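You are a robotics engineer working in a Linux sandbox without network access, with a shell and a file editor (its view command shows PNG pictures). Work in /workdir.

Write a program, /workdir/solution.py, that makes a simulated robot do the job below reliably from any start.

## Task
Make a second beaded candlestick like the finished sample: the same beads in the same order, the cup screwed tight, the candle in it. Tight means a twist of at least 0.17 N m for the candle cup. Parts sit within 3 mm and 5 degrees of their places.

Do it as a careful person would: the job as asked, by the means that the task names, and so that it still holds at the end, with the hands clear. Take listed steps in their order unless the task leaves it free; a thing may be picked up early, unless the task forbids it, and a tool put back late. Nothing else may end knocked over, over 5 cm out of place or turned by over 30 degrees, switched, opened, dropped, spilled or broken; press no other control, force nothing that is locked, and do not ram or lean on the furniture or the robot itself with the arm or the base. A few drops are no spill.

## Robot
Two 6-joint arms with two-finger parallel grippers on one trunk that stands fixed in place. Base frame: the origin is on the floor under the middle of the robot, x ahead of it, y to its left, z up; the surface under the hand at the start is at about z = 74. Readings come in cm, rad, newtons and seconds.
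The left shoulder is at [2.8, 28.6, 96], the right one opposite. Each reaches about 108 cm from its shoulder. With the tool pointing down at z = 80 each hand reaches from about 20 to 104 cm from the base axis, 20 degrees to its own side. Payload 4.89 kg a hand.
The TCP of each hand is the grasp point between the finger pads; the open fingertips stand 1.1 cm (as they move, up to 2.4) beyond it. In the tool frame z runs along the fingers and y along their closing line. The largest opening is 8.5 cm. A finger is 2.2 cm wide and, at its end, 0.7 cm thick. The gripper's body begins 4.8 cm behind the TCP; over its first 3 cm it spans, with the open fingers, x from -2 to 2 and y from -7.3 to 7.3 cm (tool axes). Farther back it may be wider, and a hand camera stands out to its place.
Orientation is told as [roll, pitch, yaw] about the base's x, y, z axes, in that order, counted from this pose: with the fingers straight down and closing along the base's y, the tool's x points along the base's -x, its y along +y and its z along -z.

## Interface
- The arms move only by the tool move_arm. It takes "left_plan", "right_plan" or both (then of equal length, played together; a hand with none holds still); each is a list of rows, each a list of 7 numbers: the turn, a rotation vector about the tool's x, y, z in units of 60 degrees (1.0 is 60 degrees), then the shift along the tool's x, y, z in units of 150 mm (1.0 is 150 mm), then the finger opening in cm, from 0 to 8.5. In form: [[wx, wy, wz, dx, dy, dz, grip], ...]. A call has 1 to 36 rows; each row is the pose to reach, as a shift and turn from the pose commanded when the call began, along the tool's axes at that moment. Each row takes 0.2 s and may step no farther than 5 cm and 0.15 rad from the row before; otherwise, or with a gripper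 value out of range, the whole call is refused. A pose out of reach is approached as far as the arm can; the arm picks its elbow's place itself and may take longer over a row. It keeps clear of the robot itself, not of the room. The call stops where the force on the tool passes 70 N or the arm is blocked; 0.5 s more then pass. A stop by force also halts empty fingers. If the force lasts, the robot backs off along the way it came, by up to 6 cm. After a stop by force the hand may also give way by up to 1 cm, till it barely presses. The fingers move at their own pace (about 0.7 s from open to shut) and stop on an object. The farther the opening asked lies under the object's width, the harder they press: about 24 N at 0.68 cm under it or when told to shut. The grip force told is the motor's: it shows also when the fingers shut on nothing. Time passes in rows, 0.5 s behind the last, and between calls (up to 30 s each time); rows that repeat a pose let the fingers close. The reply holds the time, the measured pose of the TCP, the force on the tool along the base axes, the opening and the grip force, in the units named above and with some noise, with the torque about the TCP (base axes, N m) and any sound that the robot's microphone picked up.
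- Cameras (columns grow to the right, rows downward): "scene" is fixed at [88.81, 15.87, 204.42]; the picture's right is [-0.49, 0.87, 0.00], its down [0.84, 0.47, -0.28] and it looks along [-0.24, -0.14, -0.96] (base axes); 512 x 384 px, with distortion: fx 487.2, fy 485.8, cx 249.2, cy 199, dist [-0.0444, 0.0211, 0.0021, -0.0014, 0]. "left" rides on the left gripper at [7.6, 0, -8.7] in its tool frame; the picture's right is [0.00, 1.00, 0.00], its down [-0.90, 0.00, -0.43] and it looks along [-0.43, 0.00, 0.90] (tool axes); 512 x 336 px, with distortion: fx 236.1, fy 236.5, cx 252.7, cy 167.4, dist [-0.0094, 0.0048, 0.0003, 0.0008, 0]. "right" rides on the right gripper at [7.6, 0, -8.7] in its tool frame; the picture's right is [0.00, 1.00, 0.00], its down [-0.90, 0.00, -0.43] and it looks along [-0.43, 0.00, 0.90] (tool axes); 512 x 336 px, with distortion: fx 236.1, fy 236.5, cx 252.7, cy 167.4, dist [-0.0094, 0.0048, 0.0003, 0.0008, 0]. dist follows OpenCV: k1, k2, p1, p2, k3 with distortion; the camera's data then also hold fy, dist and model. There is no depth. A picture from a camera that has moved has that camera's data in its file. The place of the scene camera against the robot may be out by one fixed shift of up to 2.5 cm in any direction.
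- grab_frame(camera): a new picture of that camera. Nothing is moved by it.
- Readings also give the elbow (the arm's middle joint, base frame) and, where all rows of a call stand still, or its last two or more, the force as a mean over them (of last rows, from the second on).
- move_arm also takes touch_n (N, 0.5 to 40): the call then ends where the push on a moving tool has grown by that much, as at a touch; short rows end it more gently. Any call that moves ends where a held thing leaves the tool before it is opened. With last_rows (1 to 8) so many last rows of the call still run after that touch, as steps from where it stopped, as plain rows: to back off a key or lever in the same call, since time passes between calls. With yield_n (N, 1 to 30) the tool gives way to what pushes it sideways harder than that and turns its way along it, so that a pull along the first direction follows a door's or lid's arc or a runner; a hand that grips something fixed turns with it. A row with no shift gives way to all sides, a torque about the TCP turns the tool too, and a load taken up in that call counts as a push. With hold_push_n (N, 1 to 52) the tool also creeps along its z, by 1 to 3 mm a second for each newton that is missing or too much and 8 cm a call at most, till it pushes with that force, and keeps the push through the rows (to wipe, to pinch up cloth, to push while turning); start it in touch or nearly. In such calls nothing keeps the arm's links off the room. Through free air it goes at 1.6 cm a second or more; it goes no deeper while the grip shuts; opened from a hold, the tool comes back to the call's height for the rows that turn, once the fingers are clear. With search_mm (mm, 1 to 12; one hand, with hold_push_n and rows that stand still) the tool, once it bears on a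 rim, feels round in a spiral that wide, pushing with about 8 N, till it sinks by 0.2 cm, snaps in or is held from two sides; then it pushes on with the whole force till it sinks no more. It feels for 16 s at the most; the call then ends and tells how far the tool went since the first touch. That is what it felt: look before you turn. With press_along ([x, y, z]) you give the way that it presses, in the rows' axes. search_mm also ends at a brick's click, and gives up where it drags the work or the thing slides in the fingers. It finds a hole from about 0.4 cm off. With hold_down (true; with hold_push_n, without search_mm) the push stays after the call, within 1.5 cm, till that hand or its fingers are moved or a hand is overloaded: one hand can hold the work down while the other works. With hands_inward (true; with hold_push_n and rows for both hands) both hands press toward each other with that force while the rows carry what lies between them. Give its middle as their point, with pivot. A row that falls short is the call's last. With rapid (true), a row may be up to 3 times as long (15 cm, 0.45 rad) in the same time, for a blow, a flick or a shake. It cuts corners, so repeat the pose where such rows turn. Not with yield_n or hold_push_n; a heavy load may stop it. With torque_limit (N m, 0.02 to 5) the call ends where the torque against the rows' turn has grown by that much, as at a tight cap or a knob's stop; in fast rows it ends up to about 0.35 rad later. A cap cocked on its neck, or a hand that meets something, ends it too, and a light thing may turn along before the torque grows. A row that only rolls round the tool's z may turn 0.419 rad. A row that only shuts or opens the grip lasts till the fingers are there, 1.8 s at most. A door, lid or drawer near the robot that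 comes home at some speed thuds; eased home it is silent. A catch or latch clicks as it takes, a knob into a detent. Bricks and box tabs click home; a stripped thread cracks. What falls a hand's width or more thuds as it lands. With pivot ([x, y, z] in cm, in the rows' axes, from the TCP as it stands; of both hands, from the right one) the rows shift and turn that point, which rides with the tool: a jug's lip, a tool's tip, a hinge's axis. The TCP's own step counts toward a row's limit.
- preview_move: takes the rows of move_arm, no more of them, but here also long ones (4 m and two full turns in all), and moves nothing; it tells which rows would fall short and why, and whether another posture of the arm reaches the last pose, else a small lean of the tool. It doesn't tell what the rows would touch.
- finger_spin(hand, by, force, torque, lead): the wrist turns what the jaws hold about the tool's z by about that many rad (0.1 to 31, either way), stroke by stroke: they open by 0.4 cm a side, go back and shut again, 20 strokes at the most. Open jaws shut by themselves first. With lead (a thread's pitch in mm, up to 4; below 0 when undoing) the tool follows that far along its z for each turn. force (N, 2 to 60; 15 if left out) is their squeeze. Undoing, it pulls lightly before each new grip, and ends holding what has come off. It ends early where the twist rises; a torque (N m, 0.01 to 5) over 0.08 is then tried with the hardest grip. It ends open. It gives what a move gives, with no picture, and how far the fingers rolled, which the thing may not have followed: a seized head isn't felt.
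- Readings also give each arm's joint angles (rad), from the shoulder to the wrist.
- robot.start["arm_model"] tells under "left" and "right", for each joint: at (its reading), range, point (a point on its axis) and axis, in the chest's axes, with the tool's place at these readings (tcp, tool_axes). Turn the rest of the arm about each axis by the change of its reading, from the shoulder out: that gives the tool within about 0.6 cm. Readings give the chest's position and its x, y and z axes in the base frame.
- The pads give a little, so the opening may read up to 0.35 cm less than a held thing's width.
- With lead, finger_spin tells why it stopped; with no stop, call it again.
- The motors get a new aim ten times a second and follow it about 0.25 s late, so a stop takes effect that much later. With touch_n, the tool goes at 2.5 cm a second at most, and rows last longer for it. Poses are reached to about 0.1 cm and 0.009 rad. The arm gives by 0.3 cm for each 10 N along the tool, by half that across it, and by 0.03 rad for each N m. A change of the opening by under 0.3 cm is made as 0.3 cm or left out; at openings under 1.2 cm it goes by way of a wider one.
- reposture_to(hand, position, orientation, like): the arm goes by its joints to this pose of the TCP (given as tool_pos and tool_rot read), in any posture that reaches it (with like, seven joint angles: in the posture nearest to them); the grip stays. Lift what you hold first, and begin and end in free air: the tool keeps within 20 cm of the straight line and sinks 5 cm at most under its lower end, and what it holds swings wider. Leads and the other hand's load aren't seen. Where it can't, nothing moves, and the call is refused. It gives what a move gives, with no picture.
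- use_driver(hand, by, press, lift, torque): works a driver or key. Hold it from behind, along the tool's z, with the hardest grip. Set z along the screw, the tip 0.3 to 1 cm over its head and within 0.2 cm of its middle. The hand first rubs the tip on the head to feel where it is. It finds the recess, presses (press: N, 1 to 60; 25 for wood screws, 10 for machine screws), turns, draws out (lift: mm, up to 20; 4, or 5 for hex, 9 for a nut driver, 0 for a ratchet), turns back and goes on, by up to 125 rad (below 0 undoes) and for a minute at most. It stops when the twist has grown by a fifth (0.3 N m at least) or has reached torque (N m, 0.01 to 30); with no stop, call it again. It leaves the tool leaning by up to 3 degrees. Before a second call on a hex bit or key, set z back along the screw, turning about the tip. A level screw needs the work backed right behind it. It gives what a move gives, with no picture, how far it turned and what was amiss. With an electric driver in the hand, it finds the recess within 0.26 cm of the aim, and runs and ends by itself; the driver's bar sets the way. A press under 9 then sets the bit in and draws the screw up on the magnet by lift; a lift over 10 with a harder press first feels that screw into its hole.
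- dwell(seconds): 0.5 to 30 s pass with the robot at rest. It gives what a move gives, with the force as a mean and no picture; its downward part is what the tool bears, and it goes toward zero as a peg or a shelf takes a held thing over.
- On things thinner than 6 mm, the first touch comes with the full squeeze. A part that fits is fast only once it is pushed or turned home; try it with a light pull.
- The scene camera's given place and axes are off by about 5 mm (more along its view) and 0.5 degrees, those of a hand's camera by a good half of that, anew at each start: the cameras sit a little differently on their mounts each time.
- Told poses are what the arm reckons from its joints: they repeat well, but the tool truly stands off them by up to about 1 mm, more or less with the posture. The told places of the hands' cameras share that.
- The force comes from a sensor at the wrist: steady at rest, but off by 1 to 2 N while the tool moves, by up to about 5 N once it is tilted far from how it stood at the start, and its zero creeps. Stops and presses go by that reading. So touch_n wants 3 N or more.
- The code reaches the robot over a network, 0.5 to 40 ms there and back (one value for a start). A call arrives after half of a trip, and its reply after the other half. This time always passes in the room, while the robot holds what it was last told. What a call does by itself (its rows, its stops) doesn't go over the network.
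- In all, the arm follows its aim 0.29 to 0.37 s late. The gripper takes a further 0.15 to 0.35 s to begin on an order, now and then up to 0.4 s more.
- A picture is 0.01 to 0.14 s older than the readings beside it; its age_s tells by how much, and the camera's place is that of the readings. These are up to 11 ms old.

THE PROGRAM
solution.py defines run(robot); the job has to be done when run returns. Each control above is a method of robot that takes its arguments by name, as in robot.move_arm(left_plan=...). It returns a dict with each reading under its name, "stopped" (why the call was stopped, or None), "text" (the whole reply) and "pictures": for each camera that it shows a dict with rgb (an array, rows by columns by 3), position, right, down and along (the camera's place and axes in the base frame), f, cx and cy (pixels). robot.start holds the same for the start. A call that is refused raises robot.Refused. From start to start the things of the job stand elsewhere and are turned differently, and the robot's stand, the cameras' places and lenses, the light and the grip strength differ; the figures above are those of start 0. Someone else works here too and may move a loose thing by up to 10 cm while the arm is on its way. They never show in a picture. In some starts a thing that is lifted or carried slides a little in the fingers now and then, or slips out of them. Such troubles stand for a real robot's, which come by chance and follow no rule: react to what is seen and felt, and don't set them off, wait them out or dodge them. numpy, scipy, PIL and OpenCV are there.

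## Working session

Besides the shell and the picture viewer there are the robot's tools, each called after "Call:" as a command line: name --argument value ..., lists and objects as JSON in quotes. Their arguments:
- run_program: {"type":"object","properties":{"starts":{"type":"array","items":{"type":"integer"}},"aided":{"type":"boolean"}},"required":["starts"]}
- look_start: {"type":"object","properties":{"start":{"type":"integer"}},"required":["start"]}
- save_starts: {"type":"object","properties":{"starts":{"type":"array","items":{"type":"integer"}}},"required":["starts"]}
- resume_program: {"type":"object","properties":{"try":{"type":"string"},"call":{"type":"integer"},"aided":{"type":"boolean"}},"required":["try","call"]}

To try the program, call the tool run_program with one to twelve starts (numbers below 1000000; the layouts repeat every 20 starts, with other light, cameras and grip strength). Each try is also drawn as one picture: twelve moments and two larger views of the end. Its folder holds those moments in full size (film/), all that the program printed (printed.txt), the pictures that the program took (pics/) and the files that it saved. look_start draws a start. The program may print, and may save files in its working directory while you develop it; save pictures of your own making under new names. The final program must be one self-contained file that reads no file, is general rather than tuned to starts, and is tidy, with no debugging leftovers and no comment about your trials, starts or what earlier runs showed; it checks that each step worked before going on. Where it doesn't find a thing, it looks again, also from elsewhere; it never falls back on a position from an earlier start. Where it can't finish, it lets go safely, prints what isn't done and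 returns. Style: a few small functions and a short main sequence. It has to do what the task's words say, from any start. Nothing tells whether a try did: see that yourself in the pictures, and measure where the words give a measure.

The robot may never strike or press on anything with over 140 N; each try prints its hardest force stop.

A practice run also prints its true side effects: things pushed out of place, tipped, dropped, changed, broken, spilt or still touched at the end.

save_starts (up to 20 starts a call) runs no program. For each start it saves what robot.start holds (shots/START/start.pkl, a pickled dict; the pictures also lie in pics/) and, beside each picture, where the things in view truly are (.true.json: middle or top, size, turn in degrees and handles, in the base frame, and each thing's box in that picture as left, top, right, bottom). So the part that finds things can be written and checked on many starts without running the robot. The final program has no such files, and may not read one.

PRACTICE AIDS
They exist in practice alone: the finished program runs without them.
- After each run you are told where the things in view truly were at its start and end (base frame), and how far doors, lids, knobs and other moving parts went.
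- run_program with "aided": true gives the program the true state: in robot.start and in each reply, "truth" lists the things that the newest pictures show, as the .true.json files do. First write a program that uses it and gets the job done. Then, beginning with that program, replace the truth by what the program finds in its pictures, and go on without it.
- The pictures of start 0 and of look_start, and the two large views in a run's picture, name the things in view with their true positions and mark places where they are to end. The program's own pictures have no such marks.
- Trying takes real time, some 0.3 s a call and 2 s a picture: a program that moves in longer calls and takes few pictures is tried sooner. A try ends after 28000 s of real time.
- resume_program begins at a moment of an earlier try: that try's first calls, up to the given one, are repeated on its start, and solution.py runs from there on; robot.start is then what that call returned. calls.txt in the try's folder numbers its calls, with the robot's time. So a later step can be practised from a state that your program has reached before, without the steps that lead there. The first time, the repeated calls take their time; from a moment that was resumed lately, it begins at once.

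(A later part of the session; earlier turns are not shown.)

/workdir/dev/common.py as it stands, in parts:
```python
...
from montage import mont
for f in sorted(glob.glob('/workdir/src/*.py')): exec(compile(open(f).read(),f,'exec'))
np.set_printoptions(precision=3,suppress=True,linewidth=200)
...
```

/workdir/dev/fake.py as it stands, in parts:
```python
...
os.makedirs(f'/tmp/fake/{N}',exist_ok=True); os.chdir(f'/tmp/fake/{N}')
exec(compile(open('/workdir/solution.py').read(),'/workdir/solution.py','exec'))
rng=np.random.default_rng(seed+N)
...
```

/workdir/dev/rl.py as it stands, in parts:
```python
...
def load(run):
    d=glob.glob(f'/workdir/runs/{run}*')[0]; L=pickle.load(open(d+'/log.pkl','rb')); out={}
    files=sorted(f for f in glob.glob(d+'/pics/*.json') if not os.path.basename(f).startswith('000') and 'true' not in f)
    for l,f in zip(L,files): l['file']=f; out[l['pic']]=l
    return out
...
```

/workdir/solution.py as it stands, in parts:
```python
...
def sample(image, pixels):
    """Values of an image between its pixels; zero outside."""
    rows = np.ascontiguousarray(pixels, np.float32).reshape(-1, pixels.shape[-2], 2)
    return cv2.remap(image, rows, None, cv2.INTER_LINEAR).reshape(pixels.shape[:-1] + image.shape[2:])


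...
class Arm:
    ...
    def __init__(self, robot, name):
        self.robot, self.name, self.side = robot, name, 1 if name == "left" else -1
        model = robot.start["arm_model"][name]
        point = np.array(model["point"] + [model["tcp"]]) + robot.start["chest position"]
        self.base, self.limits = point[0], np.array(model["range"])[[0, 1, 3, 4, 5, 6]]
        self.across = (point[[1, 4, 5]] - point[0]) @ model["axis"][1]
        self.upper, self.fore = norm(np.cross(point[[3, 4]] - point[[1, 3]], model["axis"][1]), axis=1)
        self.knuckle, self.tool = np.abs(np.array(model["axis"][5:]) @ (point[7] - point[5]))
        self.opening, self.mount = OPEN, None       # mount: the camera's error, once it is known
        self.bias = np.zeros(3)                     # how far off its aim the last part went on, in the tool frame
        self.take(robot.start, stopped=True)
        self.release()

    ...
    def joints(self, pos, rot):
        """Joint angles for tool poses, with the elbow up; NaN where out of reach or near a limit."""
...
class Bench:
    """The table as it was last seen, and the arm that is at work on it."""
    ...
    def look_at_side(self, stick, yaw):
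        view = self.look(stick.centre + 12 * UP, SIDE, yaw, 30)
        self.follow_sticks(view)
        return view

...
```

Call:
run_program --starts '[520,521,522,524,525,526,527,529,531,534,535,538]' --aided true

```text
start 520: the program ran to its end; ended at 753 s after 360 calls; force stops 0; side effects: none; picture: runs/014_start520/film.png
truly, at the start (base frame, cm): bare candlestick foot middle [63.4, -6.4, 83.3], turned 100.0 degrees; black disc bead middle [52.6, -14.0, 75.2], turned 26.0 degrees; teal round bead middle [91.7, 12.8, 75.2], turned 23.0 degrees; small yellow bead middle [71.8, 8.2, 75.5], turned -50.0 degrees; white barrel bead middle [54.7, -32.1, 75.3], turned -136.0 degrees; pink disc bead middle [85.0, 15.6, 75.0], turned -110.0 degrees; purple round bead middle [48.2, -11.3, 75.8], turned 45.0 degrees; small orange bead middle [84.4, -5.3, 74.9], turned 149.0 degrees; white disc bead middle [76.2, 20.7, 75.2], turned -136.0 degrees; candle middle [53.0, -26.2, 78.9], turned 45.0 degrees; candle cup middle [65.0, -25.4, 75.8], turned -117.0 degrees; finished sample candlestick middle [69.2, -31.8, 88.0], turned -148.0 degrees; small green bead middle [48.0, -21.3, 75.5], turned 45.0 degrees; grey bead board middle [50.6, -18.8, 75.0], turned -135.0 degrees; red round bead middle [76.3, 7.0, 75.8], turned 45.0 degrees; beige bead board middle [78.8, 9.5, 74.6], turned -135.0 degrees
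truly, at the end (base frame, cm): bare candlestick foot middle [63.4, -6.4, 83.3], turned 100.0 degrees; black disc bead middle [63.4, -6.4, 77.0], turned 31.0 degrees; teal round bead middle [63.4, -6.5, 78.9], turned -40.0 degrees; small yellow bead middle [63.5, -6.4, 81.1], turned -60.0 degrees; white barrel bead middle [63.4, -6.5, 83.4], turned -79.0 degrees; pink disc bead middle [63.4, -6.4, 85.3], turned -175.0 degrees; purple round bead middle [63.4, -6.4, 87.2], turned 48.0 degrees; small orange bead middle [63.4, -6.4, 89.4], turned 120.0 degrees; white disc bead middle [63.3, -6.4, 91.0], turned -180.0 degrees; candle middle [63.4, -6.5, 97.5], turned 60.0 degrees; candle cup middle [63.4, -6.4, 93.5], turned 148.0 degrees
The candlestick is finished.

start 521: the program ran to its end; ended at 503 s after 210 calls; force stops 0; side effects: none; picture: runs/014_start521/film.png
truly, at the start (base frame, cm): bare candlestick foot middle [41.9, 37.0, 83.3], turned -71.0 degrees; black disc bead middle [45.4, 21.6, 75.2], turned 95.0 degrees; teal round bead middle [40.2, 68.2, 75.2], turned 2.0 degrees; small yellow bead middle [31.1, 44.6, 74.9], turned 156.0 degrees; white barrel bead middle [45.5, 8.1, 75.2], turned -174.0 degrees; pink disc bead middle [48.7, 68.6, 74.6], turned -95.0 degrees; purple round bead middle [32.3, 25.4, 75.2], turned 92.0 degrees; small orange bead middle [55.0, 50.2, 75.5], turned -169.0 degrees; white disc bead middle [47.6, 58.4, 75.2], turned -78.0 degrees; candle middle [53.0, 15.1, 78.9], turned 95.0 degrees; candle cup middle [52.4, 22.3, 76.4], turned 95.0 degrees; red round bead middle [45.3, 52.1, 75.8], turned 95.0 degrees; beige bead board middle [45.0, 55.7, 74.6], turned -85.0 degrees; small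 green bead middle [46.1, 14.5, 75.5], turned 95.0 degrees; finished sample candlestick middle [65.3, 25.7, 88.0], turned -102.0 degrees; grey bead board middle [45.7, 18.0, 75.0], turned -85.0 degrees
truly, at the end (base frame, cm): bare candlestick foot middle [41.9, 37.0, 83.3], turned -71.0 degrees; black disc bead middle [41.9, 37.1, 77.0], turned 121.0 degrees; teal round bead middle [40.2, 68.2, 75.2], turned 2.0 degrees; small yellow bead middle [31.1, 44.6, 74.9], turned 156.0 degrees; white barrel bead middle [45.5, 8.1, 75.2], turned -174.0 degrees; pink disc bead middle [48.7, 68.6, 74.6], turned -95.0 degrees; purple round bead middle [32.3, 25.4, 75.2], turned 92.0 degrees; small orange bead middle [55.0, 50.2, 75.5], turned -169.0 degrees; white disc bead middle [47.6, 58.4, 75.2], turned -78.0 degrees; candle middle [53.0, 15.1, 78.9], turned 95.0 degrees; candle cup middle [52.4, 22.3, 76.4], turned 95.0 degrees; beige bead board middle [45.0, 55.7, 74.6], turned -85.0 degrees; red round bead middle [45.3, 52.1, 75.8], turned 95.0 degrees; crank handle middle [56.5, 87.9, 75.9], turned -90.0 degrees
Trying again: the left arm was stopped on its way.
Trying again: no pose to look from.
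Trying again: the foot could not be measured.
Trying again: the left arm was stopped on its way.
Trying again: the foot could not be measured.
Trying again: the left arm was stopped on its way.
Trying again: the right arm was stopped on its way.
Trying again: the left arm was stopped on its way.
Trying again: the right arm was stopped on its way.
Trying again: the left arm was stopped on its way.
The candlestick is not finished: the black disc bead is not on the stick. Fitted so far: nothing.

start 522: the program ran to its end; ended at 680 s after 326 calls; force stops 0; side effects: none; picture: runs/014_start522/film.png
truly, at the start (base frame, cm): bare candlestick foot middle [64.5, -1.2, 83.3], turned 148.0 degrees; black disc bead middle [56.8, -14.3, 75.0], turned -117.0 degrees; teal round bead middle [86.7, 4.2, 75.8], turned 76.0 degrees; small yellow bead middle [67.7, 12.3, 75.5], turned 26.0 degrees; white barrel bead middle [41.7, -14.0, 75.9], turned -43.0 degrees; pink disc bead middle [82.3, 14.7, 75.2], turned -121.0 degrees; purple round bead middle [48.6, -7.3, 75.8], turned -119.0 degrees; small orange bead middle [85.6, -2.9, 74.9], turned -130.0 degrees; white disc bead middle [94.3, 11.0, 74.6], turned 135.0 degrees; candle middle [51.7, -27.0, 78.9], turned 39.0 degrees; candle cup middle [65.1, -19.6, 75.8], turned 121.0 degrees; small green bead middle [47.3, -21.6, 75.5], turned 39.0 degrees; finished sample candlestick middle [75.8, -29.5, 88.0], turned -136.0 degrees; red round bead middle [75.7, 7.4, 75.8], turned 40.0 degrees; grey bead board middle [50.1, -19.3, 75.0], turned -141.0 degrees; beige bead board middle [78.4, 9.8, 74.6], turned -140.0 degrees
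truly, at the end (base frame, cm): bare candlestick foot middle [64.5, -1.2, 83.3], turned 146.0 degrees; black disc bead middle [64.5, -1.2, 77.0], turned -140.0 degrees; teal round bead middle [64.4, -1.2, 78.9], turned 15.0 degrees; small yellow bead middle [64.5, -1.3, 81.1], turned 18.0 degrees; white barrel bead middle [64.4, -1.3, 83.4], turned -15.0 degrees; pink disc bead middle [64.5, -1.3, 85.3], turned -126.0 degrees; purple round bead middle [64.4, -1.3, 87.2], turned -119.0 degrees; small orange bead middle [64.4, -1.3, 89.4], turned -163.0 degrees; white disc bead middle [64.4, -1.3, 91.0], turned 104.0 degrees; candle middle [64.4, -1.2, 97.5], turned 61.0 degrees; candle cup middle [64.5, -1.2, 93.5], turned 133.0 degrees
Trying again: the white disc bead is not where it was seen.
The candlestick is finished.

start 524: the program ran to its end; ended at 612 s after 296 calls; force stops 0; side effects: none; picture: runs/014_start524/film.png
truly, at the start (base frame, cm): bare candlestick foot middle [60.7, 19.0, 83.3], turned -3.0 degrees; black disc bead middle [59.5, 2.8, 75.2], turned -159.0 degrees; teal round bead middle [83.4, 32.9, 75.8], turned -19.0 degrees; small yellow bead middle [69.2, 33.1, 75.5], turned 59.0 degrees; white barrel bead middle [41.8, -3.0, 75.3], turned -61.0 degrees; pink disc bead middle [83.9, 42.0, 74.6], turned 176.0 degrees; purple round bead middle [50.7, 10.0, 75.8], turned 41.0 degrees; small orange bead middle [79.8, 20.8, 75.5], turned 84.0 degrees; white disc bead middle [74.3, 31.5, 75.2], turned -122.0 degrees; candle middle [54.4, -5.3, 78.9], turned 41.0 degrees; candle cup middle [46.4, 15.0, 75.8], turned -41.0 degrees; small green bead middle [49.8, 0.0, 75.5], turned 41.0 degrees; grey bead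 board middle [52.6, 2.3, 75.0], turned -139.0 degrees; finished sample candlestick middle [77.3, -7.8, 88.0], turned -117.0 degrees; red round bead middle [77.0, 26.5, 75.8], turned 48.0 degrees; beige bead board middle [79.5, 29.2, 74.6], turned -132.0 degrees
truly, at the end (base frame, cm): bare candlestick foot middle [60.7, 19.0, 83.3], turned -15.0 degrees; black disc bead middle [60.8, 19.1, 77.0], turned -144.0 degrees; teal round bead middle [60.8, 19.0, 78.9], turned -74.0 degrees; small yellow bead middle [60.7, 19.0, 81.1], turned 21.0 degrees; white barrel bead middle [60.8, 19.0, 83.4], turned -47.0 degrees; pink disc bead middle [60.7, 19.0, 85.3], turned 148.0 degrees; purple round bead middle [60.7, 19.0, 87.2], turned 59.0 degrees; small orange bead middle [60.7, 19.1, 89.4], turned 94.0 degrees; white disc bead middle [60.7, 19.1, 91.0], turned -128.0 degrees; candle middle [60.7, 19.0, 97.5], turned 63.0 degrees; candle cup middle [60.7, 19.0, 93.5], turned -55.0 degrees
Trying again: the purple round bead has slid in the fingers.
Trying again: the purple round bead is not where it was seen.
The candlestick is finished.

start 525: the program ran to its end; ended at 1087 s after 488 calls; force stops 0; side effects: none; picture: runs/014_start525/film.png
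truly, at the start (base frame, cm): bare candlestick foot middle [63.3, 6.3, 83.3], turned -174.0 degrees; black disc bead middle [49.3, -3.8, 75.2], turned 44.0 degrees; teal round bead middle [67.9, 26.9, 75.8], turned 66.0 degrees; small yellow bead middle [65.1, 22.1, 75.5], turned -123.0 degrees; white barrel bead middle [54.8, -15.6, 75.3], turned -59.0 degrees; pink disc bead middle [87.1, 15.1, 75.0], turned 89.0 degrees; purple round bead middle [48.1, 1.7, 75.8], turned 33.0 degrees; small orange bead middle [74.7, 12.4, 75.5], turned 55.0 degrees; white disc bead middle [76.1, 35.6, 74.6], turned -144.0 degrees; candle middle [49.0, -13.8, 78.9], turned 44.0 degrees; candle cup middle [57.5, -7.0, 76.4], turned 35.0 degrees; finished sample candlestick middle [73.0, -18.1, 88.0], turned -133.0 degrees; small green bead middle [44.1, -8.8, 75.5], turned 44.0 degrees; grey bead board middle [46.7, -6.3, 75.0], turned -136.0 degrees; red round bead middle [72.8, 17.6, 75.8], turned 45.0 degrees; beige bead board middle [75.3, 20.1, 74.6], turned -135.0 degrees
truly, at the end (base frame, cm): bare candlestick foot middle [55.7, 12.2, 83.3], turned 176.0 degrees; black disc bead middle [55.8, 12.3, 77.0], turned 28.0 degrees; teal round bead middle [55.8, 12.3, 78.9], turned 28.0 degrees; pink disc bead middle [55.7, 12.2, 85.3], turned 112.0 degrees; white disc bead middle [55.8, 12.3, 91.0], turned -173.0 degrees; candle middle [49.0, -13.8, 78.9], turned 44.0 degrees; candle cup middle [55.7, 12.2, 93.5], turned 22.0 degrees
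Trying again: the pink disc bead did not go on.
Trying again: the cup did not come tight.
Trying again: no grasp of the cup.
Trying again: no grasp of the cup.
Trying again: no pose to look from.
Trying again: no pose to look from.
Trying again: no pose to look from.
Trying again: no pose to look from.
Trying again: no grasp of the cup.
Trying again: no grasp of the cup.
Trying again: no pose to look from.
The candlestick is not finished: the cup is not on the stick. Fitted so far: black disc bead, teal round bead, yellow small bead, white barrel bead, pink disc bead, purple round bead, orange small bead, white disc bead.

start 526: the program ran to its end; ended at 748 s after 349 calls; force stops 0; side effects: none; picture: runs/014_start526/film.png
truly, at the start (base frame, cm): bare candlestick foot middle [60.9, 0.9, 83.3], turned 111.0 degrees; black disc bead middle [50.2, -8.3, 75.2], turned -128.0 degrees; teal round bead middle [75.8, 17.0, 75.8], turned 46.0 degrees; small yellow bead middle [64.9, 17.9, 75.5], turned 31.0 degrees; white barrel bead middle [39.0, -23.3, 75.3], turned 138.0 degrees; pink disc bead middle [84.7, 20.3, 74.6], turned 25.0 degrees; purple round bead middle [43.0, -3.9, 75.8], turned 102.0 degrees; small orange bead middle [73.3, -0.6, 75.1], turned -93.0 degrees; white disc bead middle [77.5, 27.6, 74.6], turned 73.0 degrees; candle middle [48.3, -21.4, 78.9], turned 44.0 degrees; candle cup middle [58.7, -10.2, 75.8], turned 55.0 degrees; finished sample candlestick middle [67.3, -27.1, 88.0], turned -101.0 degrees; red round bead middle [72.8, 10.5, 75.8], turned 45.0 degrees; small green bead middle [43.4, -16.3, 75.5], turned 44.0 degrees; grey bead board middle [46.0, -13.8, 75.0], turned -136.0 degrees; beige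 bead board middle [75.3, 13.1, 74.6], turned -135.0 degrees
truly, at the end (base frame, cm): bare candlestick foot middle [60.9, 0.9, 83.3], turned 110.0 degrees; black disc bead middle [61.0, 0.9, 77.0], turned -108.0 degrees; teal round bead middle [61.0, 1.0, 78.9], turned 30.0 degrees; small yellow bead middle [60.9, 1.0, 81.1], turned 19.0 degrees; white barrel bead middle [60.9, 1.0, 83.4], turned 174.0 degrees; pink disc bead middle [61.0, 1.0, 85.3], turned 10.0 degrees; purple round bead middle [61.0, 1.0, 87.2], turned 124.0 degrees; small orange bead middle [61.0, 1.0, 89.4], turned -152.0 degrees; white disc bead middle [61.0, 1.0, 91.0], turned 52.0 degrees; candle middle [61.0, 0.9, 97.5], turned 44.0 degrees; candle cup middle [60.9, 0.9, 93.5], turned 161.0 degrees
The candlestick is finished.

start 527: the program ran to its end; ended at 651 s after 320 calls; force stops 0; side effects: none; picture: runs/014_start527/film.png
truly, at the start (base frame, cm): bare candlestick foot middle [62.5, -1.8, 83.3], turned -117.0 degrees; black disc bead middle [53.1, -16.2, 75.2], turned 45.0 degrees; teal round bead middle [90.0, 3.0, 75.2], turned -106.0 degrees; small yellow bead middle [66.1, 18.1, 74.9], turned 104.0 degrees; white barrel bead middle [47.2, -32.0, 75.3], turned 63.0 degrees; pink disc bead middle [83.6, 21.1, 74.6], turned -67.0 degrees; purple round bead middle [49.0, -9.1, 75.8], turned -12.0 degrees; small orange bead middle [77.2, -6.4, 75.1], turned 5.0 degrees; white disc bead middle [94.0, 10.9, 74.6], turned -1.0 degrees; candle middle [53.0, -26.2, 78.9], turned 45.0 degrees; candle cup middle [60.5, -23.7, 76.4], turned 169.0 degrees; finished sample candlestick middle [75.0, -28.2, 88.0], turned -158.0 degrees; small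 green bead middle [48.0, -21.3, 75.5], turned 45.0 degrees; grey bead board middle [50.6, -18.7, 75.0], turned -135.0 degrees; red round bead middle [75.9, 6.8, 75.8], turned 46.0 degrees; beige bead board middle [78.4, 9.4, 74.6], turned -134.0 degrees
truly, at the end (base frame, cm): bare candlestick foot middle [62.5, -1.9, 83.3], turned -120.0 degrees; black disc bead middle [62.5, -1.9, 77.0], turned 63.0 degrees; teal round bead middle [62.6, -1.9, 78.9], turned -157.0 degrees; small yellow bead middle [62.6, -1.8, 81.1], turned 75.0 degrees; white barrel bead middle [62.5, -1.9, 83.4], turned 97.0 degrees; pink disc bead middle [62.6, -1.9, 85.3], turned -88.0 degrees; purple round bead middle [62.6, -1.9, 87.2], turned 4.0 degrees; small orange bead middle [62.5, -1.8, 89.4], turned 27.0 degrees; white disc bead middle [62.5, -1.8, 91.0], turned -73.0 degrees; candle middle [62.5, -1.9, 97.5], turned 45.0 degrees; candle cup middle [62.5, -1.9, 93.5], turned 157.0 degrees
The candlestick is finished.

start 529: the program ran to its end; ended at 560 s after 269 calls; force stops 0; side effects: none; picture: runs/014_start529/film.png
truly, at the start (base frame, cm): bare candlestick foot middle [70.1, 7.0, 83.3], turned -74.0 degrees; black disc bead middle [58.8, -3.2, 75.2], turned 37.0 degrees; teal round bead middle [85.6, 31.2, 75.2], turned -138.0 degrees; small yellow bead middle [74.9, 22.5, 75.5], turned 45.0 degrees; white barrel bead middle [52.5, -20.9, 75.3], turned 168.0 degrees; pink disc bead middle [87.0, 11.7, 75.2], turned -144.0 degrees; purple round bead middle [51.1, 1.5, 75.8], turned 46.0 degrees; small orange bead middle [82.4, 36.1, 74.9], turned 107.0 degrees; white disc bead middle [90.7, 28.0, 74.6], turned 81.0 degrees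; candle middle [56.2, -13.5, 78.9], turned 46.0 degrees; candle cup middle [66.1, -8.2, 76.4], turned -118.0 degrees; finished sample candlestick middle [79.4, -18.2, 88.0], turned -149.0 degrees; small green bead middle [51.1, -8.6, 75.5], turned 46.0 degrees; grey bead board middle [53.6, -6.0, 75.0], turned -134.0 degrees; red round bead middle [79.8, 17.6, 75.8], turned 45.0 degrees; beige bead board middle [82.4, 20.1, 74.6], turned -135.0 degrees
truly, at the end (base frame, cm): bare candlestick foot middle [70.1, 7.0, 83.3], turned -74.0 degrees; black disc bead middle [70.1, 7.0, 77.0], turned 50.0 degrees; teal round bead middle [70.1, 6.9, 78.9], turned -158.0 degrees; small yellow bead middle [70.1, 7.0, 81.1], turned 48.0 degrees; white barrel bead middle [70.1, 7.0, 83.4], turned -123.0 degrees; pink disc bead middle [70.1, 7.0, 85.3], turned -172.0 degrees; purple round bead middle [70.1, 6.9, 87.2], turned 64.0 degrees; small orange bead middle [70.1, 6.9, 89.4], turned 86.0 degrees; white disc bead middle [70.1, 6.9, 91.0], turned 42.0 degrees; candle middle [70.0, 7.0, 97.5], turned 68.0 degrees; candle cup middle [70.1, 7.0, 93.5], turned -124.0 degrees
The candlestick is finished.

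start 531: the program ran to its end; ended at 729 s after 358 calls; force stops 0; side effects: none; picture: runs/014_start531/film.png
truly, at the start (base frame, cm): bare candlestick foot middle [72.0, 9.8, 83.3], turned 123.0 degrees; black disc bead middle [55.6, 3.1, 75.2], turned 44.0 degrees; teal round bead middle [90.4, 34.9, 75.2], turned -170.0 degrees; small yellow bead middle [70.2, 36.1, 74.9], turned -78.0 degrees; white barrel bead middle [50.3, -7.3, 75.9], turned -35.0 degrees; pink disc bead middle [92.3, 21.1, 75.2], turned 157.0 degrees; purple round bead middle [50.9, 12.0, 75.8], turned 134.0 degrees; small orange bead middle [74.5, 25.1, 75.5], turned 31.0 degrees; white disc bead middle [84.5, 41.9, 74.6], turned 102.0 degrees; candle middle [55.3, -7.0, 78.9], turned 44.0 degrees; candle cup middle [67.0, -6.7, 75.8], turned -147.0 degrees; small green bead middle [50.4, -1.9, 75.5], turned 44.0 degrees; grey bead board middle [53.0, 0.6, 75.0], turned -136.0 degrees; finished sample candlestick middle [77.3, -12.2, 88.0], turned -123.0 degrees; red round bead middle [79.8, 24.7, 75.8], turned 45.0 degrees; beige bead board middle [82.4, 27.2, 74.6], turned -135.0 degrees
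truly, at the end (base frame, cm): bare candlestick foot middle [72.0, 9.8, 83.3], turned 123.0 degrees; black disc bead middle [72.0, 9.8, 77.0], turned 44.0 degrees; teal round bead middle [72.1, 9.8, 78.9], turned 171.0 degrees; small yellow bead middle [72.0, 9.9, 81.1], turned -91.0 degrees; white barrel bead middle [72.0, 9.9, 83.4], turned -45.0 degrees; pink disc bead middle [72.0, 9.8, 85.3], turned 96.0 degrees; purple round bead middle [72.0, 9.8, 87.2], turned 140.0 degrees; small orange bead middle [72.0, 9.9, 89.4], turned 21.0 degrees; white disc bead middle [72.0, 9.8, 91.0], turned 79.0 degrees; candle middle [72.0, 9.8, 97.5], turned 44.0 degrees; candle cup middle [72.0, 9.8, 93.5], turned -37.0 degrees
The candlestick is finished.

start 534: the program ran to its end; ended at 725 s after 338 calls; force stops 0; side effects: none; picture: runs/014_start534/film.png
truly, at the start (base frame, cm): bare candlestick foot middle [58.9, -4.0, 83.3], turned -147.0 degrees; black disc bead middle [51.5, -16.8, 75.2], turned 22.0 degrees; teal round bead middle [81.4, 16.4, 75.2], turned -130.0 degrees; small yellow bead middle [64.3, 9.4, 75.5], turned -99.0 degrees; white barrel bead middle [51.8, -35.0, 75.3], turned -22.0 degrees; pink disc bead middle [84.7, -1.8, 75.0], turned -66.0 degrees; purple round bead middle [47.5, -13.0, 75.8], turned 116.0 degrees; small orange bead middle [77.8, -3.4, 75.5], turned -20.0 degrees; white disc bead middle [77.9, 20.3, 74.6], turned 39.0 degrees; candle middle [49.4, -29.8, 78.9], turned 45.0 degrees; candle cup middle [56.7, -27.0, 76.4], turned 9.0 degrees; finished sample candlestick middle [66.1, -31.7, 88.0], turned -138.0 degrees; small green bead middle [44.5, -24.8, 75.5], turned 45.0 degrees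; grey bead board middle [47.0, -22.3, 75.0], turned -135.0 degrees; red round bead middle [72.8, 3.4, 75.8], turned 45.0 degrees; beige bead board middle [75.3, 6.0, 74.6], turned -135.0 degrees
truly, at the end (base frame, cm): bare candlestick foot middle [58.9, -4.0, 83.3], turned -147.0 degrees; black disc bead middle [58.9, -4.1, 77.0], turned 72.0 degrees; teal round bead middle [58.9, -4.0, 78.9], turned -137.0 degrees; small yellow bead middle [58.9, -4.1, 81.1], turned -114.0 degrees; white barrel bead middle [58.9, -4.0, 83.4], turned 46.0 degrees; pink disc bead middle [58.9, -4.0, 85.3], turned -23.0 degrees; purple round bead middle [58.9, -4.0, 87.2], turned 115.0 degrees; small orange bead middle [58.9, -4.0, 89.4], turned -42.0 degrees; white disc bead middle [58.9, -4.0, 91.0], turned 16.0 degrees; candle middle [58.9, -4.0, 97.5], turned 57.0 degrees; candle cup middle [58.9, -4.0, 93.5], turned -21.0 degrees
Trying again: the purple round bead has slid in the fingers.
The candlestick is finished.

start 535: the program ran to its end; ended at 931 s after 377 calls; force stops 0; side effects: none; picture: runs/014_start535/film.png
truly, at the start (base frame, cm): bare candlestick foot middle [63.0, -8.8, 83.3], turned 93.0 degrees; black disc bead middle [54.1, -23.9, 75.2], turned 41.0 degrees; teal round bead middle [91.5, 6.5, 75.2], turned 12.0 degrees; small yellow bead middle [64.8, 1.7, 75.1], turned -151.0 degrees; white barrel bead middle [35.8, -26.2, 75.3], turned -137.0 degrees; pink disc bead middle [79.8, 18.0, 74.6], turned 0.0 degrees; purple round bead middle [51.9, -17.0, 75.8], turned -147.0 degrees; small orange bead middle [81.2, -5.0, 75.5], turned 45.0 degrees; white disc bead middle [84.3, 8.7, 75.0], turned -137.0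 degrees; candle middle [53.2, -33.9, 78.9], turned 41.0 degrees; candle cup middle [61.5, -28.5, 76.4], turned 166.0 degrees; finished sample candlestick middle [77.9, -34.1, 88.0], turned -142.0 degrees; small green bead middle [48.6, -28.6, 75.5], turned 41.0 degrees; grey bead board middle [51.4, -26.2, 75.0], turned -139.0 degrees; red round bead middle [76.3, -0.1, 75.8], turned 45.0 degrees; beige bead board middle [78.8, 2.5, 74.6], turned -135.0 degrees
truly, at the end (base frame, cm): bare candlestick foot middle [61.9, -7.2, 83.3], turned -126.0 degrees; black disc bead middle [61.9, -7.2, 77.0], turned -152.0 degrees; teal round bead middle [61.9, -7.1, 78.9], turned 103.0 degrees; small yellow bead middle [62.0, -7.2, 81.1], turned -69.0 degrees; pink disc bead middle [61.9, -7.2, 85.3], turned 123.0 degrees; purple round bead middle [61.9, -7.2, 87.2], turned 19.0 degrees; white disc bead middle [61.9, -7.2, 91.0], turned -50.0 degrees; candle middle [53.2, -33.9, 78.9], turned 41.0 degrees; candle cup middle [61.9, -7.2, 93.5], turned -37.0 degrees
Trying again: the teal round bead is not where it was seen.
Trying again: the cup did not come tight.
Trying again: no pose to look from.
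Trying again: no pose to look from.
Trying again: no pose to look from.
Trying again: no pose to look from.
Trying again: no pose to look from.
Trying again: no pose to look from.
Trying again: no pose to look from.
Trying again: no pose to look from.
Trying again: no pose to look from.
The candlestick is not finished: the cup is not on the stick. Fitted so far: black disc bead, teal round bead, yellow small bead, white barrel bead, pink disc bead, purple round bead, orange small bead, white disc bead.

start 538: the program ran to its end; ended at 668 s after 325 calls; force stops 0; side effects: none; picture: runs/014_start538/film.png
truly, at the start (base frame, cm): bare candlestick foot middle [62.3, 5.1, 83.3], turned -149.0 degrees; black disc bead middle [50.0, -5.8, 75.2], turned 45.0 degrees; teal round bead middle [91.4, 20.8, 75.2], turned 51.0 degrees; small yellow bead middle [63.0, 28.9, 74.9], turned -169.0 degrees; white barrel bead middle [32.9, -10.4, 75.3], turned 18.0 degrees; pink disc bead middle [85.2, 18.7, 75.2], turned -69.0 degrees; purple round bead middle [45.1, -0.9, 75.8], turned 45.0 degrees; small orange bead middle [75.6, 11.1, 75.5], turned -126.0 degrees; white disc bead middle [73.5, 29.7, 75.2], turned 175.0 degrees; candle middle [49.9, -15.9, 78.9], turned 45.0 degrees; candle cup middle [59.5, -5.0, 75.8], turned 93.0 degrees; finished sample candlestick middle [66.2, -16.8, 88.0], turned -150.0 degrees; red round bead middle [72.5, 17.0, 75.8], turned 48.0 degrees; small green bead middle [44.9, -10.9, 75.5], turned 45.0 degrees; beige bead board middle [74.9, 19.7, 74.6], turned -132.0 degrees; grey bead board middle [47.5, -8.4, 75.0], turned -135.0 degrees
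truly, at the end (base frame, cm): bare candlestick foot middle [62.3, 5.0, 83.3], turned -149.0 degrees; black disc bead middle [62.3, 5.0, 77.0], turned 38.0 degrees; teal round bead middle [62.2, 5.0, 78.9], turned 15.0 degrees; small yellow bead middle [62.3, 5.1, 81.1], turned 169.0 degrees; white barrel bead middle [62.2, 5.0, 83.4], turned 54.0 degrees; pink disc bead middle [62.2, 5.0, 85.3], turned -59.0 degrees; purple round bead middle [62.3, 5.1, 87.2], turned 57.0 degrees; small orange bead middle [62.3, 5.1, 89.4], turned -148.0 degrees; white disc bead middle [62.3, 5.1, 91.0], turned 145.0 degrees; candle middle [62.2, 5.1, 97.5], turned 54.0 degrees; candle cup middle [62.3, 5.0, 93.5], turned 174.0 degrees
Trying again: the black disc bead is not where it was seen.
The candlestick is finished.
```

```bash
cd /workdir; head -60 runs/014_start521/notes.txt | cut -c1-230; echo; grep -h "spin" runs/014*/notes.txt | cut -c1-200
```

```text
  13.7 c6 p2 find_sticks ['foot [41.64, 37.24, 74.0] tilt 0.0 err [-0.26, 0.24] true tilt 0', 'sample [64.7, 25.62, 74.0] tilt 0.0 err [-0.6, -0.08] true tilt 0']
  32.5 c16 p7 calibrate ('left', [-0.051, 0.078, -0.046, -0.003, 0.001, -0.007], 'foot [41.82, 36.99, 74.01] tilt 0.0 err [-0.08, -0.01] true tilt 0')
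  36.9 c18 p8 read_beads ['black disc', 'teal round', 'yellow small', 'white barrel', 'pink disc', 'purple round', 'orange small', 'white disc']
  40.0 c20 p9 read_beads None
  44.4 c22 p10 read_beads None
  51.0 c24 p11 follow_sticks ['MOVED', 'foot [41.59, 36.93, 74.0] tilt 0.0 err [-0.31, -0.07] true tilt 0', 'sample [64.91, 24.91, 74.0] tilt 0.0 err [-0.39, -0.79] true tilt 0']
  51.0 c24 p11 read_beads None
  60.0 c27 p12 follow_sticks ['MOVED', 'foot [41.59, 36.93, 74.0] tilt 0.0 err [-0.31, -0.07] true tilt 0', 'sample [65.48, 26.45, 74.0] tilt 0.0 err [0.18, 0.75] true tilt 0']
  60.0 c27 p12 read_beads None
  63.7 c29 p13 read_beads ['black disc', 'teal round', 'yellow small', 'white barrel', 'pink disc', 'purple round', 'orange small', 'white disc']
  69.9 c33 p15 locate ('left', 'black disc bead [45.29, 21.63, 75.4] tilt 3.1 err [-0.11, 0.03, 0.2] true tilt 0', np.float64(1.26), 0.82)
  69.9 c33 p15 best_grasp ('yaw -15 pitch 0 off', [0.0, 0.0, 1.82])
  72.2 c35 p16 measure ('black disc bead [45.29, 21.63, 75.29] tilt 2.0 err [-0.11, 0.03, 0.09] true tilt 0', [0.74, 0.85])
  72.2 c35 p16 best_grasp ('yaw -15 pitch 0 off', [0.0, 0.0, 1.82])
  80.5 c40 p17 pick_up ('black disc bead [45.37, 21.58, 75.23] tilt 0.5 err [-0.13, -0.02, -4.07] true tilt 1', 'offset', [-0.13, 0.01, 1.77], 'stem', [0.01, 0.0, -1.0], 3.81)
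  83.1 c42 p18 check_hold ([0.02, 0.02, -0.02], 0.9)
  85.1 c44 p19 check_hold ([0.02, 0.02, -0.04], 0.89)
  85.1 c44 p19 aim ('black disc bead [42.84, 38.46, 96.12] tilt 1.8 err [-0.06, -0.04, 0.02] true tilt 1', 'foot [41.81, 37.0, 74.0] tilt 0.0 err [-0.09, -0.0] true tilt 0', 'offset', [-0.11, 0.03, 1.73], 'stem', [0.03, 0.0, -1.0]
  91.8 c47 p19 feel ([41.69, 36.94, 94.86], 1.32, [0.2, 0.0, 1.3])
  96.1 c49 p19    heard thud
  98.0 c50 p19 let_go [41.67, 36.93, 97.87]
  99.6 c51 p19 shows_on_stick FAILED the left arm was stopped on its way
 122.7 c60 p23 locate FAILED no pose to look from
 122.7 c60 p23 pick_up FAILED no pose to look from
 215.6 c105 p44 calibrate FAILED the foot could not be measured
 215.6 c105 p44 locate FAILED the foot could not be measured
 215.6 c105 p44 pick_up FAILED the foot could not be measured
 329.5 c144 p59 locate FAILED the left arm was stopped on its way
 329.5 c144 p59 pick_up FAILED the left arm was stopped on its way
 411.4 c185 p79 calibrate FAILED the foot could not be measured
 411.4 c185 p79 locate FAILED the foot could not be measured
 411.4 c185 p79 pick_up FAILED the foot could not be measured
 424.2 c187 p79 locate FAILED the left arm was stopped on its way
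 424.2 c187 p79 pick_up FAILED the left arm was stopped on its way
 451.1 c198 p84 calibrate ('right', [-0.038, -0.233, 0.588, 0.001, -0.01, -0.007], 'foot [41.86, 36.96, 74.0] tilt 0.0 err [-0.04, -0.04] true tilt 0')
 453.1 c199 p84 locate FAILED the right arm was stopped on its way
 453.1 c199 p84 pick_up FAILED the right arm was stopped on its way
 465.6 c201 p84 locate FAILED the left arm was stopped on its way
 465.6 c201 p84 pick_up FAILED the left arm was stopped on its way
 479.5 c204 p84 locate FAILED the right arm was stopped on its way
 479.5 c204 p84 pick_up FAILED the right arm was stopped on its way
 494.5 c208 p84 locate FAILED the left arm was stopped on its way
 494.5 c208 p84 pick_up FAILED the left arm was stopped on its way
 494.5 c208 p84 add FAILED the black disc bead is not on the stick
 502.6 c210 p84 END

 655.5 c328 p98    spin [] [63.43, -6.49, 95.95]
 702.1 c329 p98    STOP finger_spin the twist at the wrist rose to the torque asked for
 702.1 c329 p98    spin [] [63.49, -6.43, 95.88]
 584.2 c298 p92    spin [] [64.4, -1.2, 95.92]
 632.8 c299 p92    STOP finger_spin the twist at the wrist rose to the torque asked for
 632.8 c299 p92    spin [] [64.38, -1.23, 95.88]
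 518.2 c268 p86    spin [] [60.74, 19.03, 95.9]
 566.4 c269 p86    STOP finger_spin the twist at the wrist rose to the torque asked for
 566.4 c269 p86    spin [] [60.85, 19.08, 95.75]
 731.3 c399 p100    spin [] [55.75, 12.25, 95.91]
 781.1 c400 p100    STOP finger_spin it turns too hard, or the strokes slip, at about 0.23 N m
 781.1 c400 p100    spin [] [55.78, 12.23, 95.85]
 811.5 c401 p100    STOP finger_spin it turns too hard, or the strokes slip, at about 0.25 N m
 811.5 c401 p100    spin [] [55.79, 12.24, 95.84]
 865.7 c402 p100    STOP finger_spin it turns too hard, or the strokes slip, at about 0.24 N m
 865.7 c402 p100    spin [] [55.79, 12.22, 95.86]
 623.7 c320 p98    spin [] [60.96, 0.95, 95.91]
 685.7 c321 p98    spin [] [60.97, 0.95, 95.78]
 701.6 c322 p98    STOP finger_spin the twist at the wrist rose to the torque asked for
 701.6 c322 p98    spin [] [60.96, 0.93, 95.78]
 559.3 c292 p88    spin [] [62.49, -1.94, 96.0]
 606.9 c293 p88    STOP finger_spin the twist at the wrist rose to the torque asked for
 606.9 c293 p88    spin [] [62.55, -1.94, 95.98]
 461.9 c239 p76    spin [] [70.1, 6.96, 96.12]
 509.9 c240 p76    STOP finger_spin the twist at the wrist rose to the torque asked for
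 509.9 c240 p76    spin [] [70.08, 6.95, 96.07]
 632.8 c330 p95    spin [] [72.09, 9.86, 96.01]
 682.6 c331 p95    STOP finger_spin the twist at the wrist rose to the torque asked for
 682.6 c331 p95    spin [] [72.02, 9.87, 95.86]
 625.5 c310 p94    spin [] [58.86, -4.05, 96.07]
 676.4 c311 p94    STOP finger_spin the twist at the wrist rose to the torque asked for
 676.4 c311 p94    spin [] [58.91, -4.03, 96.03]
 642.2 c342 p103    spin [] [62.96, -8.78, 95.91]
 717.6 c343 p103    spin [] [63.27, -8.79, 95.75]
 783.8 c344 p103    STOP finger_spin it turns too hard, or the strokes slip, at about 0.24 N m
 783.8 c344 p103    spin [] [62.4, -8.15, 96.08]
 859.6 c345 p103    spin [] [63.07, -8.08, 96.57]
 574.9 c297 p93    spin [] [62.26, 5.05, 96.04]
 622.6 c298 p93    STOP finger_spin the twist at the wrist rose to the torque asked for
 622.6 c298 p93    spin [] [62.32, 5.04, 95.96]
```

```bash
cd /workdir && for s in 25 35; do sed -n '/white disc bead DONE/,$p' runs/014_start5$s/notes.txt | cut -c1-230 | head -24; done; ls runs/014_start535; grep -n "spin" runs/014_start535/calls.txt runs/014_start529/calls.txt| cut -c1-400
```

```text
 630.1 c376 p94 add white disc bead DONE

 636.6 c380 p96 locate ('left', 'cup [57.5, -6.97, 76.45] tilt 1.9 err [0.0, 0.03, 0.05] true tilt 0', np.float64(1.73), 0.75)
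 636.6 c380 p96 best_grasp ('yaw -38 pitch 0 off', [0.0, 0.0, 2.36])
 639.4 c382 p97 measure ('cup [57.49, -6.97, 76.47] tilt 1.9 err [-0.01, 0.03, 0.07] true tilt 0', [0.75, 0.78])
 639.4 c382 p97 best_grasp ('yaw -38 pitch 0 off', [0.0, 0.0, 2.36])
 648.4 c387 p98 pick_up ('cup [57.58, -6.9, 76.41] tilt 0.8 err [0.08, 0.1, -3.99] true tilt 1', 'offset', [0.0, 0.08, 2.37], 'stem', [0.01, 0.01, -1.0], 2.89)
 651.1 c389 p99 check_hold ([0.05, -0.03, -0.03], 0.67)
 653.1 c391 p100 check_hold ([0.03, -0.05, -0.04], 0.66)
 653.1 c391 p100 aim ('cup [57.6, 13.07, 97.27] tilt 1.3 err [-0.0, 0.07, 0.07] true tilt 1', 'foot [55.84, 12.33, 74.0] tilt 0.0 err [0.04, 0.13] true tilt 0', 'offset', [0.03, 0.03, 2.34], 'stem', [0.02, 0.01, -1.0])
 658.3 c394 p100 feel ([55.98, 12.86, 96.67], -0.1, [0.5, 0.5, 0.9])
 663.6 c398 p100 feel ([55.84, 12.32, 96.67], 0.39, [0.4, -0.4, 0.5])
 731.3 c399 p100    spin [] [55.75, 12.25, 95.91]
 781.1 c400 p100    STOP finger_spin it turns too hard, or the strokes slip, at about 0.23 N m
 781.1 c400 p100    spin [] [55.78, 12.23, 95.85]
 811.5 c401 p100    STOP finger_spin it turns too hard, or the strokes slip, at about 0.25 N m
 811.5 c401 p100    spin [] [55.79, 12.24, 95.84]
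 865.7 c402 p100    STOP finger_spin it turns too hard, or the strokes slip, at about 0.24 N m
 865.7 c402 p100    spin [] [55.79, 12.22, 95.86]
 910.2 c422 p107 locate ('left', 'cup [114.83, 28.73, 75.35] tilt 174.4 err [59.13, 16.53, -18.15] true tilt 0', np.float64(0.78), 0.5)
 910.2 c422 p107 best_grasp FAILED no grasp of the cup
 910.2 c422 p107 pick_up FAILED no grasp of the cup
 917.5 c426 p109 locate ('left', 'cup [115.23, 29.98, 75.44] tilt 174.3 err [59.53, 17.78, -18.06] true tilt 0', np.float64(0.71), 0.5)
 917.5 c426 p109 best_grasp FAILED no grasp of the cup
 539.5 c318 p97 add white disc bead DONE

 550.9 c323 p99 locate ('right', 'cup [61.45, -28.6, 76.0] tilt 2.3 err [-0.05, -0.1, -0.4] true tilt 0', np.float64(1.73), 0.73)
 550.9 c323 p99 best_grasp ('yaw -38 pitch 0 off', [0.0, 0.0, 2.36])
 554.1 c325 p100 measure ('cup [61.44, -28.58, 76.36] tilt 1.6 err [-0.06, -0.08, -0.04] true tilt 0', [0.69, 0.68])
 554.1 c325 p100 best_grasp ('yaw -30 pitch 0 off', [0.0, 0.0, 2.36])
 562.8 c330 p101 pick_up ('cup [61.43, -28.64, 76.42] tilt 0.5 err [0.03, -0.04, -3.98] true tilt 0', 'offset', [-0.07, -0.05, 2.23], 'stem', [0.0, -0.01, -1.0], 2.88)
 565.7 c332 p102 check_hold ([0.12, 0.01, -0.13], 0.64)
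 567.7 c334 p103 check_hold ([0.1, -0.02, -0.13], 0.55)
 567.7 c334 p103 aim ('cup [63.76, -7.59, 97.41] tilt 0.9 err [-0.14, -0.09, 0.11] true tilt 1', 'foot [62.85, -8.83, 74.0] tilt 0.0 err [-0.15, -0.03] true tilt 0', 'offset', [0.03, -0.07, 2.1], 'stem', [0.01, -0.01, -1.0])
 572.4 c337 p103 feel ([62.71, -8.26, 96.43], -0.24, [0.2, 0.5, 1.2])
 577.2 c341 p103 feel ([62.86, -8.79, 96.43], 0.28, [1.5, 0.3, 0.7])
 642.2 c342 p103    spin [] [62.96, -8.78, 95.91]
 717.6 c343 p103    spin [] [63.27, -8.79, 95.75]
 783.8 c344 p103    STOP finger_spin it turns too hard, or the strokes slip, at about 0.24 N m
 783.8 c344 p103    spin [] [62.4, -8.15, 96.08]
 859.6 c345 p103    spin [] [63.07, -8.08, 96.57]
 870.9 c350 p104 follow_sticks ['MOVED', 'foot [61.89, -7.37, 74.0] tilt 0.0 err [-0.01, -0.17] true tilt 0', 'sample [78.15, -34.67, 74.0] tilt 0.0 err [0.25, -0.57] true tilt 0']
 898.2 c361 p109 locate FAILED no pose to look from
 898.2 c361 p109 pick_up FAILED no pose to look from
 912.7 c368 p112 locate FAILED no pose to look from
 912.7 c368 p112 pick_up FAILED no pose to look from
 921.4 c371 p113 locate FAILED no pose to look from
 921.4 c371 p113 pick_up FAILED no pose to look from
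calls.txt
film
film.png
log.pkl
notes.txt
pics
printed.txt
solution.py
runs/014_start535/calls.txt:342:342 642.2 s finger_spin
runs/014_start535/calls.txt:343:343 717.6 s finger_spin
runs/014_start535/calls.txt:344:344 783.8 s finger_spin
runs/014_start535/calls.txt:345:345 859.6 s finger_spin
runs/014_start529/calls.txt:239:239 461.9 s finger_spin
runs/014_start529/calls.txt:240:240 509.9 s finger_spin
```

```bash
cd /workdir && cat > dev/x1.py <<'E'


import pickle as _p
_START=%r
def run(robot):
    st=dict(robot.start); st.setdefault('arm_model',_START)
    class R:
        start=st; Refused=robot.Refused
        def __getattr__(s,n):
            def call(**k):
                if n=='move_arm':
                    try: print('PREVIEW',robot.preview_move(**k)['text'][:700])
                    except Exception as e: print(e)
                rep=getattr(robot,n)(**k)
                if n=='move_arm': print(rep['text'][:900])
                return rep
            return call
    b=Bench(R()); b.arm=b.arms[0]; b.arm.opening=4.9
    b.stick.centre=np.array([41.81,37,74.]); b.sample.centre=np.array([65.3,25.7,74.])
    f=b.arm.follow
    def follow(p,r,**k):
        print('goal',p[-1],b.arm.joints(p[-1],r[-1]).round(2),len(p)); return f(p,r,**k)
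    b.arm.follow=follow
    try: b.look_at_side(b.stick,0)
    except Failed as e: print(e)
    print(b.arm.limits)
E
python3 - <<'E'
import pickle,numpy as np
m=pickle.load(open('/workdir/shots/21/start.pkl','rb'))['arm_model']
import json
m=json.loads(json.dumps(m,default=lambda a:np.array(a).tolist()))
s=open('/workdir/dev/x1.py').read().replace('%r',repr(m)); open('/tmp/x1.py','w').write(s)
E
cat src/*.py /tmp/x1.py > solution.py
```

```text
Traceback (most recent call last):
  File "<stdin>", line 2, in <module>
FileNotFoundError: [Errno 2] No such file or directory: '/workdir/shots/21/start.pkl'
cat: /tmp/x1.py: No such file or directory
```

Call:
resume_program --try "014_start521" --call 50

```text
start 521: the program crashed; ended at 98 s after 0 calls; force stops 0; side effects: none; picture: runs/015_start521/film.png
truly, at the start (base frame, cm): bare candlestick foot middle [41.9, 37.0, 83.3], turned -71.0 degrees; black disc bead middle [45.4, 21.6, 75.2], turned 95.0 degrees; teal round bead middle [40.2, 68.2, 75.2], turned 2.0 degrees; small yellow bead middle [31.1, 44.6, 74.9], turned 156.0 degrees; white barrel bead middle [45.5, 8.1, 75.2], turned -174.0 degrees; pink disc bead middle [48.7, 68.6, 74.6], turned -95.0 degrees; purple round bead middle [32.3, 25.4, 75.2], turned 92.0 degrees; small orange bead middle [55.0, 50.2, 75.5], turned -169.0 degrees; white disc bead middle [47.6, 58.4, 75.2], turned -78.0 degrees; candle middle [53.0, 15.1, 78.9], turned 95.0 degrees; candle cup middle [52.4, 22.3, 76.4], turned 95.0 degrees; red round bead middle [45.3, 52.1, 75.8], turned 95.0 degrees; beige bead board middle [45.0, 55.7, 74.6], turned -85.0 degrees; small green bead middle [46.1, 14.5, 75.5], turned 95.0 degrees; finished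 sample candlestick middle [65.3, 25.7, 88.0], turned -102.0 degrees; grey bead board middle [45.7, 18.0, 75.0], turned -85.0 degrees
truly, at the end (base frame, cm): bare candlestick foot middle [41.9, 37.0, 83.3], turned -71.0 degrees; black disc bead middle [41.9, 37.1, 77.0], turned 121.0 degrees; teal round bead middle [40.2, 68.2, 75.2], turned 2.0 degrees; small yellow bead middle [31.1, 44.6, 74.9], turned 156.0 degrees; white barrel bead middle [45.5, 8.1, 75.2], turned -174.0 degrees; pink disc bead middle [48.7, 68.6, 74.6], turned -95.0 degrees; purple round bead middle [32.3, 25.4, 75.2], turned 92.0 degrees; small orange bead middle [55.0, 50.2, 75.5], turned -169.0 degrees; white disc bead middle [47.6, 58.4, 75.2], turned -78.0 degrees; candle middle [53.0, 15.1, 78.9], turned 95.0 degrees; candle cup middle [52.4, 22.3, 76.4], turned 95.0 degrees; red round bead middle [45.3, 52.1, 75.8], turned 95.0 degrees; beige bead board middle [45.0, 55.7, 74.6], turned -85.0 degrees; grey bead board middle [45.7, 18.0, 75.0], turned -85.0 degrees; finished sample candlestick middle [65.3, 25.7, 88.0], turned -102.0 degrees; small green bead middle [46.1, 14.5, 75.5], turned 95.0 degrees
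Traceback (most recent call last):
  File "solution.py", line 1138, in run
    bench.lookouts = lookouts(View(robot.start["pictures"]["scene"]))
                                   ~~~~~~~~~~~~~~~~~~~~~~~^^^^^^^^^
KeyError: 'scene'
```

```bash
cd /workdir && ls shots | tr '\n' ' '; cat > dev/xb.py <<'E'
# xb.py EXPERIMENT SHOT : src + experiment, with the arm model of a saved start
import pickle,numpy as np,json,sys,glob
m=pickle.load(open(f'/workdir/shots/{sys.argv[2]}/start.pkl','rb'))['arm_model']
m=json.loads(json.dumps(m,default=lambda a:np.array(a).tolist()))
s=''.join(open(f).read() for f in sorted(glob.glob('/workdir/src/*.py')))
open('/workdir/solution.py','w').write(s+open(sys.argv[1]).read().replace('%r',repr(m))); print('built')
E
python3 dev/xb.py dev/x1.py 1
```

```text
0 1 10 11 12 13 14 15 16 17 18 19 2 3 300 301 302 303 304 305 306 307 308 309 310 311 312 313 314 315 316 317 318 319 4 420 421 422 423 424 425 426 427 428 429 430 431 432 433 434 435 436 437 438 439 5 6 7 8 9 built
```

Call:
resume_program --try "014_start521" --call 50

```text
start 521: the program ran to its end; ended at 100 s after 2 calls; force stops 0; side effects: none; picture: runs/016_start521/film.png
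truly, at the start (base frame, cm): bare candlestick foot middle [41.9, 37.0, 83.3], turned -71.0 degrees; black disc bead middle [45.4, 21.6, 75.2], turned 95.0 degrees; teal round bead middle [40.2, 68.2, 75.2], turned 2.0 degrees; small yellow bead middle [31.1, 44.6, 74.9], turned 156.0 degrees; white barrel bead middle [45.5, 8.1, 75.2], turned -174.0 degrees; pink disc bead middle [48.7, 68.6, 74.6], turned -95.0 degrees; purple round bead middle [32.3, 25.4, 75.2], turned 92.0 degrees; small orange bead middle [55.0, 50.2, 75.5], turned -169.0 degrees; white disc bead middle [47.6, 58.4, 75.2], turned -78.0 degrees; candle middle [53.0, 15.1, 78.9], turned 95.0 degrees; candle cup middle [52.4, 22.3, 76.4], turned 95.0 degrees; red round bead middle [45.3, 52.1, 75.8], turned 95.0 degrees; beige bead board middle [45.0, 55.7, 74.6], turned -85.0 degrees; small green bead middle [46.1, 14.5, 75.5], turned 95.0 degrees; finished sample candlestick middle [65.3, 25.7, 88.0], turned -102.0 degrees; grey bead board middle [45.7, 18.0, 75.0], turned -85.0 degrees
truly, at the end (base frame, cm): bare candlestick foot middle [41.9, 37.0, 83.3], turned -71.0 degrees; black disc bead middle [41.9, 37.1, 77.0], turned 121.0 degrees; teal round bead middle [40.2, 68.2, 75.2], turned 2.0 degrees; small yellow bead middle [31.1, 44.6, 74.9], turned 156.0 degrees; white barrel bead middle [45.5, 8.1, 75.2], turned -174.0 degrees; pink disc bead middle [48.7, 68.6, 74.6], turned -95.0 degrees; purple round bead middle [32.3, 25.4, 75.2], turned 92.0 degrees; small orange bead middle [55.0, 50.2, 75.5], turned -169.0 degrees; white disc bead middle [47.6, 58.4, 75.2], turned -78.0 degrees; candle middle [53.0, 15.1, 78.9], turned 95.0 degrees; candle cup middle [52.4, 22.3,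 76.4], turned 95.0 degrees; red round bead middle [45.3, 52.1, 75.8], turned 95.0 degrees; beige bead board middle [45.0, 55.7, 74.6], turned -85.0 degrees; grey bead board middle [45.7, 18.0, 75.0], turned -85.0 degrees; small green bead middle [46.1, 14.5, 75.5], turned 95.0 degrees; finished sample candlestick middle [65.3, 25.7, 88.0], turned -102.0 degrees
goal [32.71192379 37.         95.75833025] [-0.72 -1.26  2.74  1.88  1.23 -0.65] 9
PREVIEW left hand would fall short: row 5, 6, 7, 8, 9 (row 5: the arm would meet the robot's body; short by 0.8 cm and 0.052 rad; no clear posture reaches the last pose from here; it does with the tool turned by [0.0, 0.262, 0.0] rad about the base axes)
clock: 99.6
left_tool_pos: [33.12, 36.95, 97.76]
left_tool_rot: [-0.07, -0.393, 0.087]
left_force: [-0.7, 0.9, 0.7]
left_torque: [-0.09, -0.1, -0.06]
left_grip_width: 8.51
left_grasp_force: 0.1
left_joint angles: [-0.593, -1.023, 0.0, 2.623, 1.915, 1.323, -0.482]
left_elbow: [-23.69, 21.1, 118.1]
left hand out of reach, approached as far as the arm can: row 5 (row 5: the arm would meet the robot's body; short by 0.8 cm and 0.052 rad)
right_tool_pos: [49.15, -33.65, 112.0]
right_tool_rot: [0.0, -0.002, 0.19]
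right_force: [0.2, 0.1, 0.4]
right_torque: [-0.01, 0.03, -0.01]
right_grip_width: 8.51
right_grasp_force: 0.1
right_joint angles: [-0.119, -0.175, 0.0, 1.787, 1.616, 1.571, -0.309]
right_elbow: [-1.21, -40.41, 137.9]
left joints allow a turn about the tool's z of: [2.443, -3.491]
chest position: [-0.02, -0.01, 96.01]
chest axes: [[1.0, 0.0001, 0.0001], [-0.0001, 1.0, 0.0001], [-0.0001
the left arm was stopped on its way
[[-2.96706  2.96706]
 [-1.65806  1.95477]
 [ 0.03491  2.86234]
 [-1.15192  4.76475]
 [-2.96706  2.96706]
 [-3.05433  3.05433]]
```

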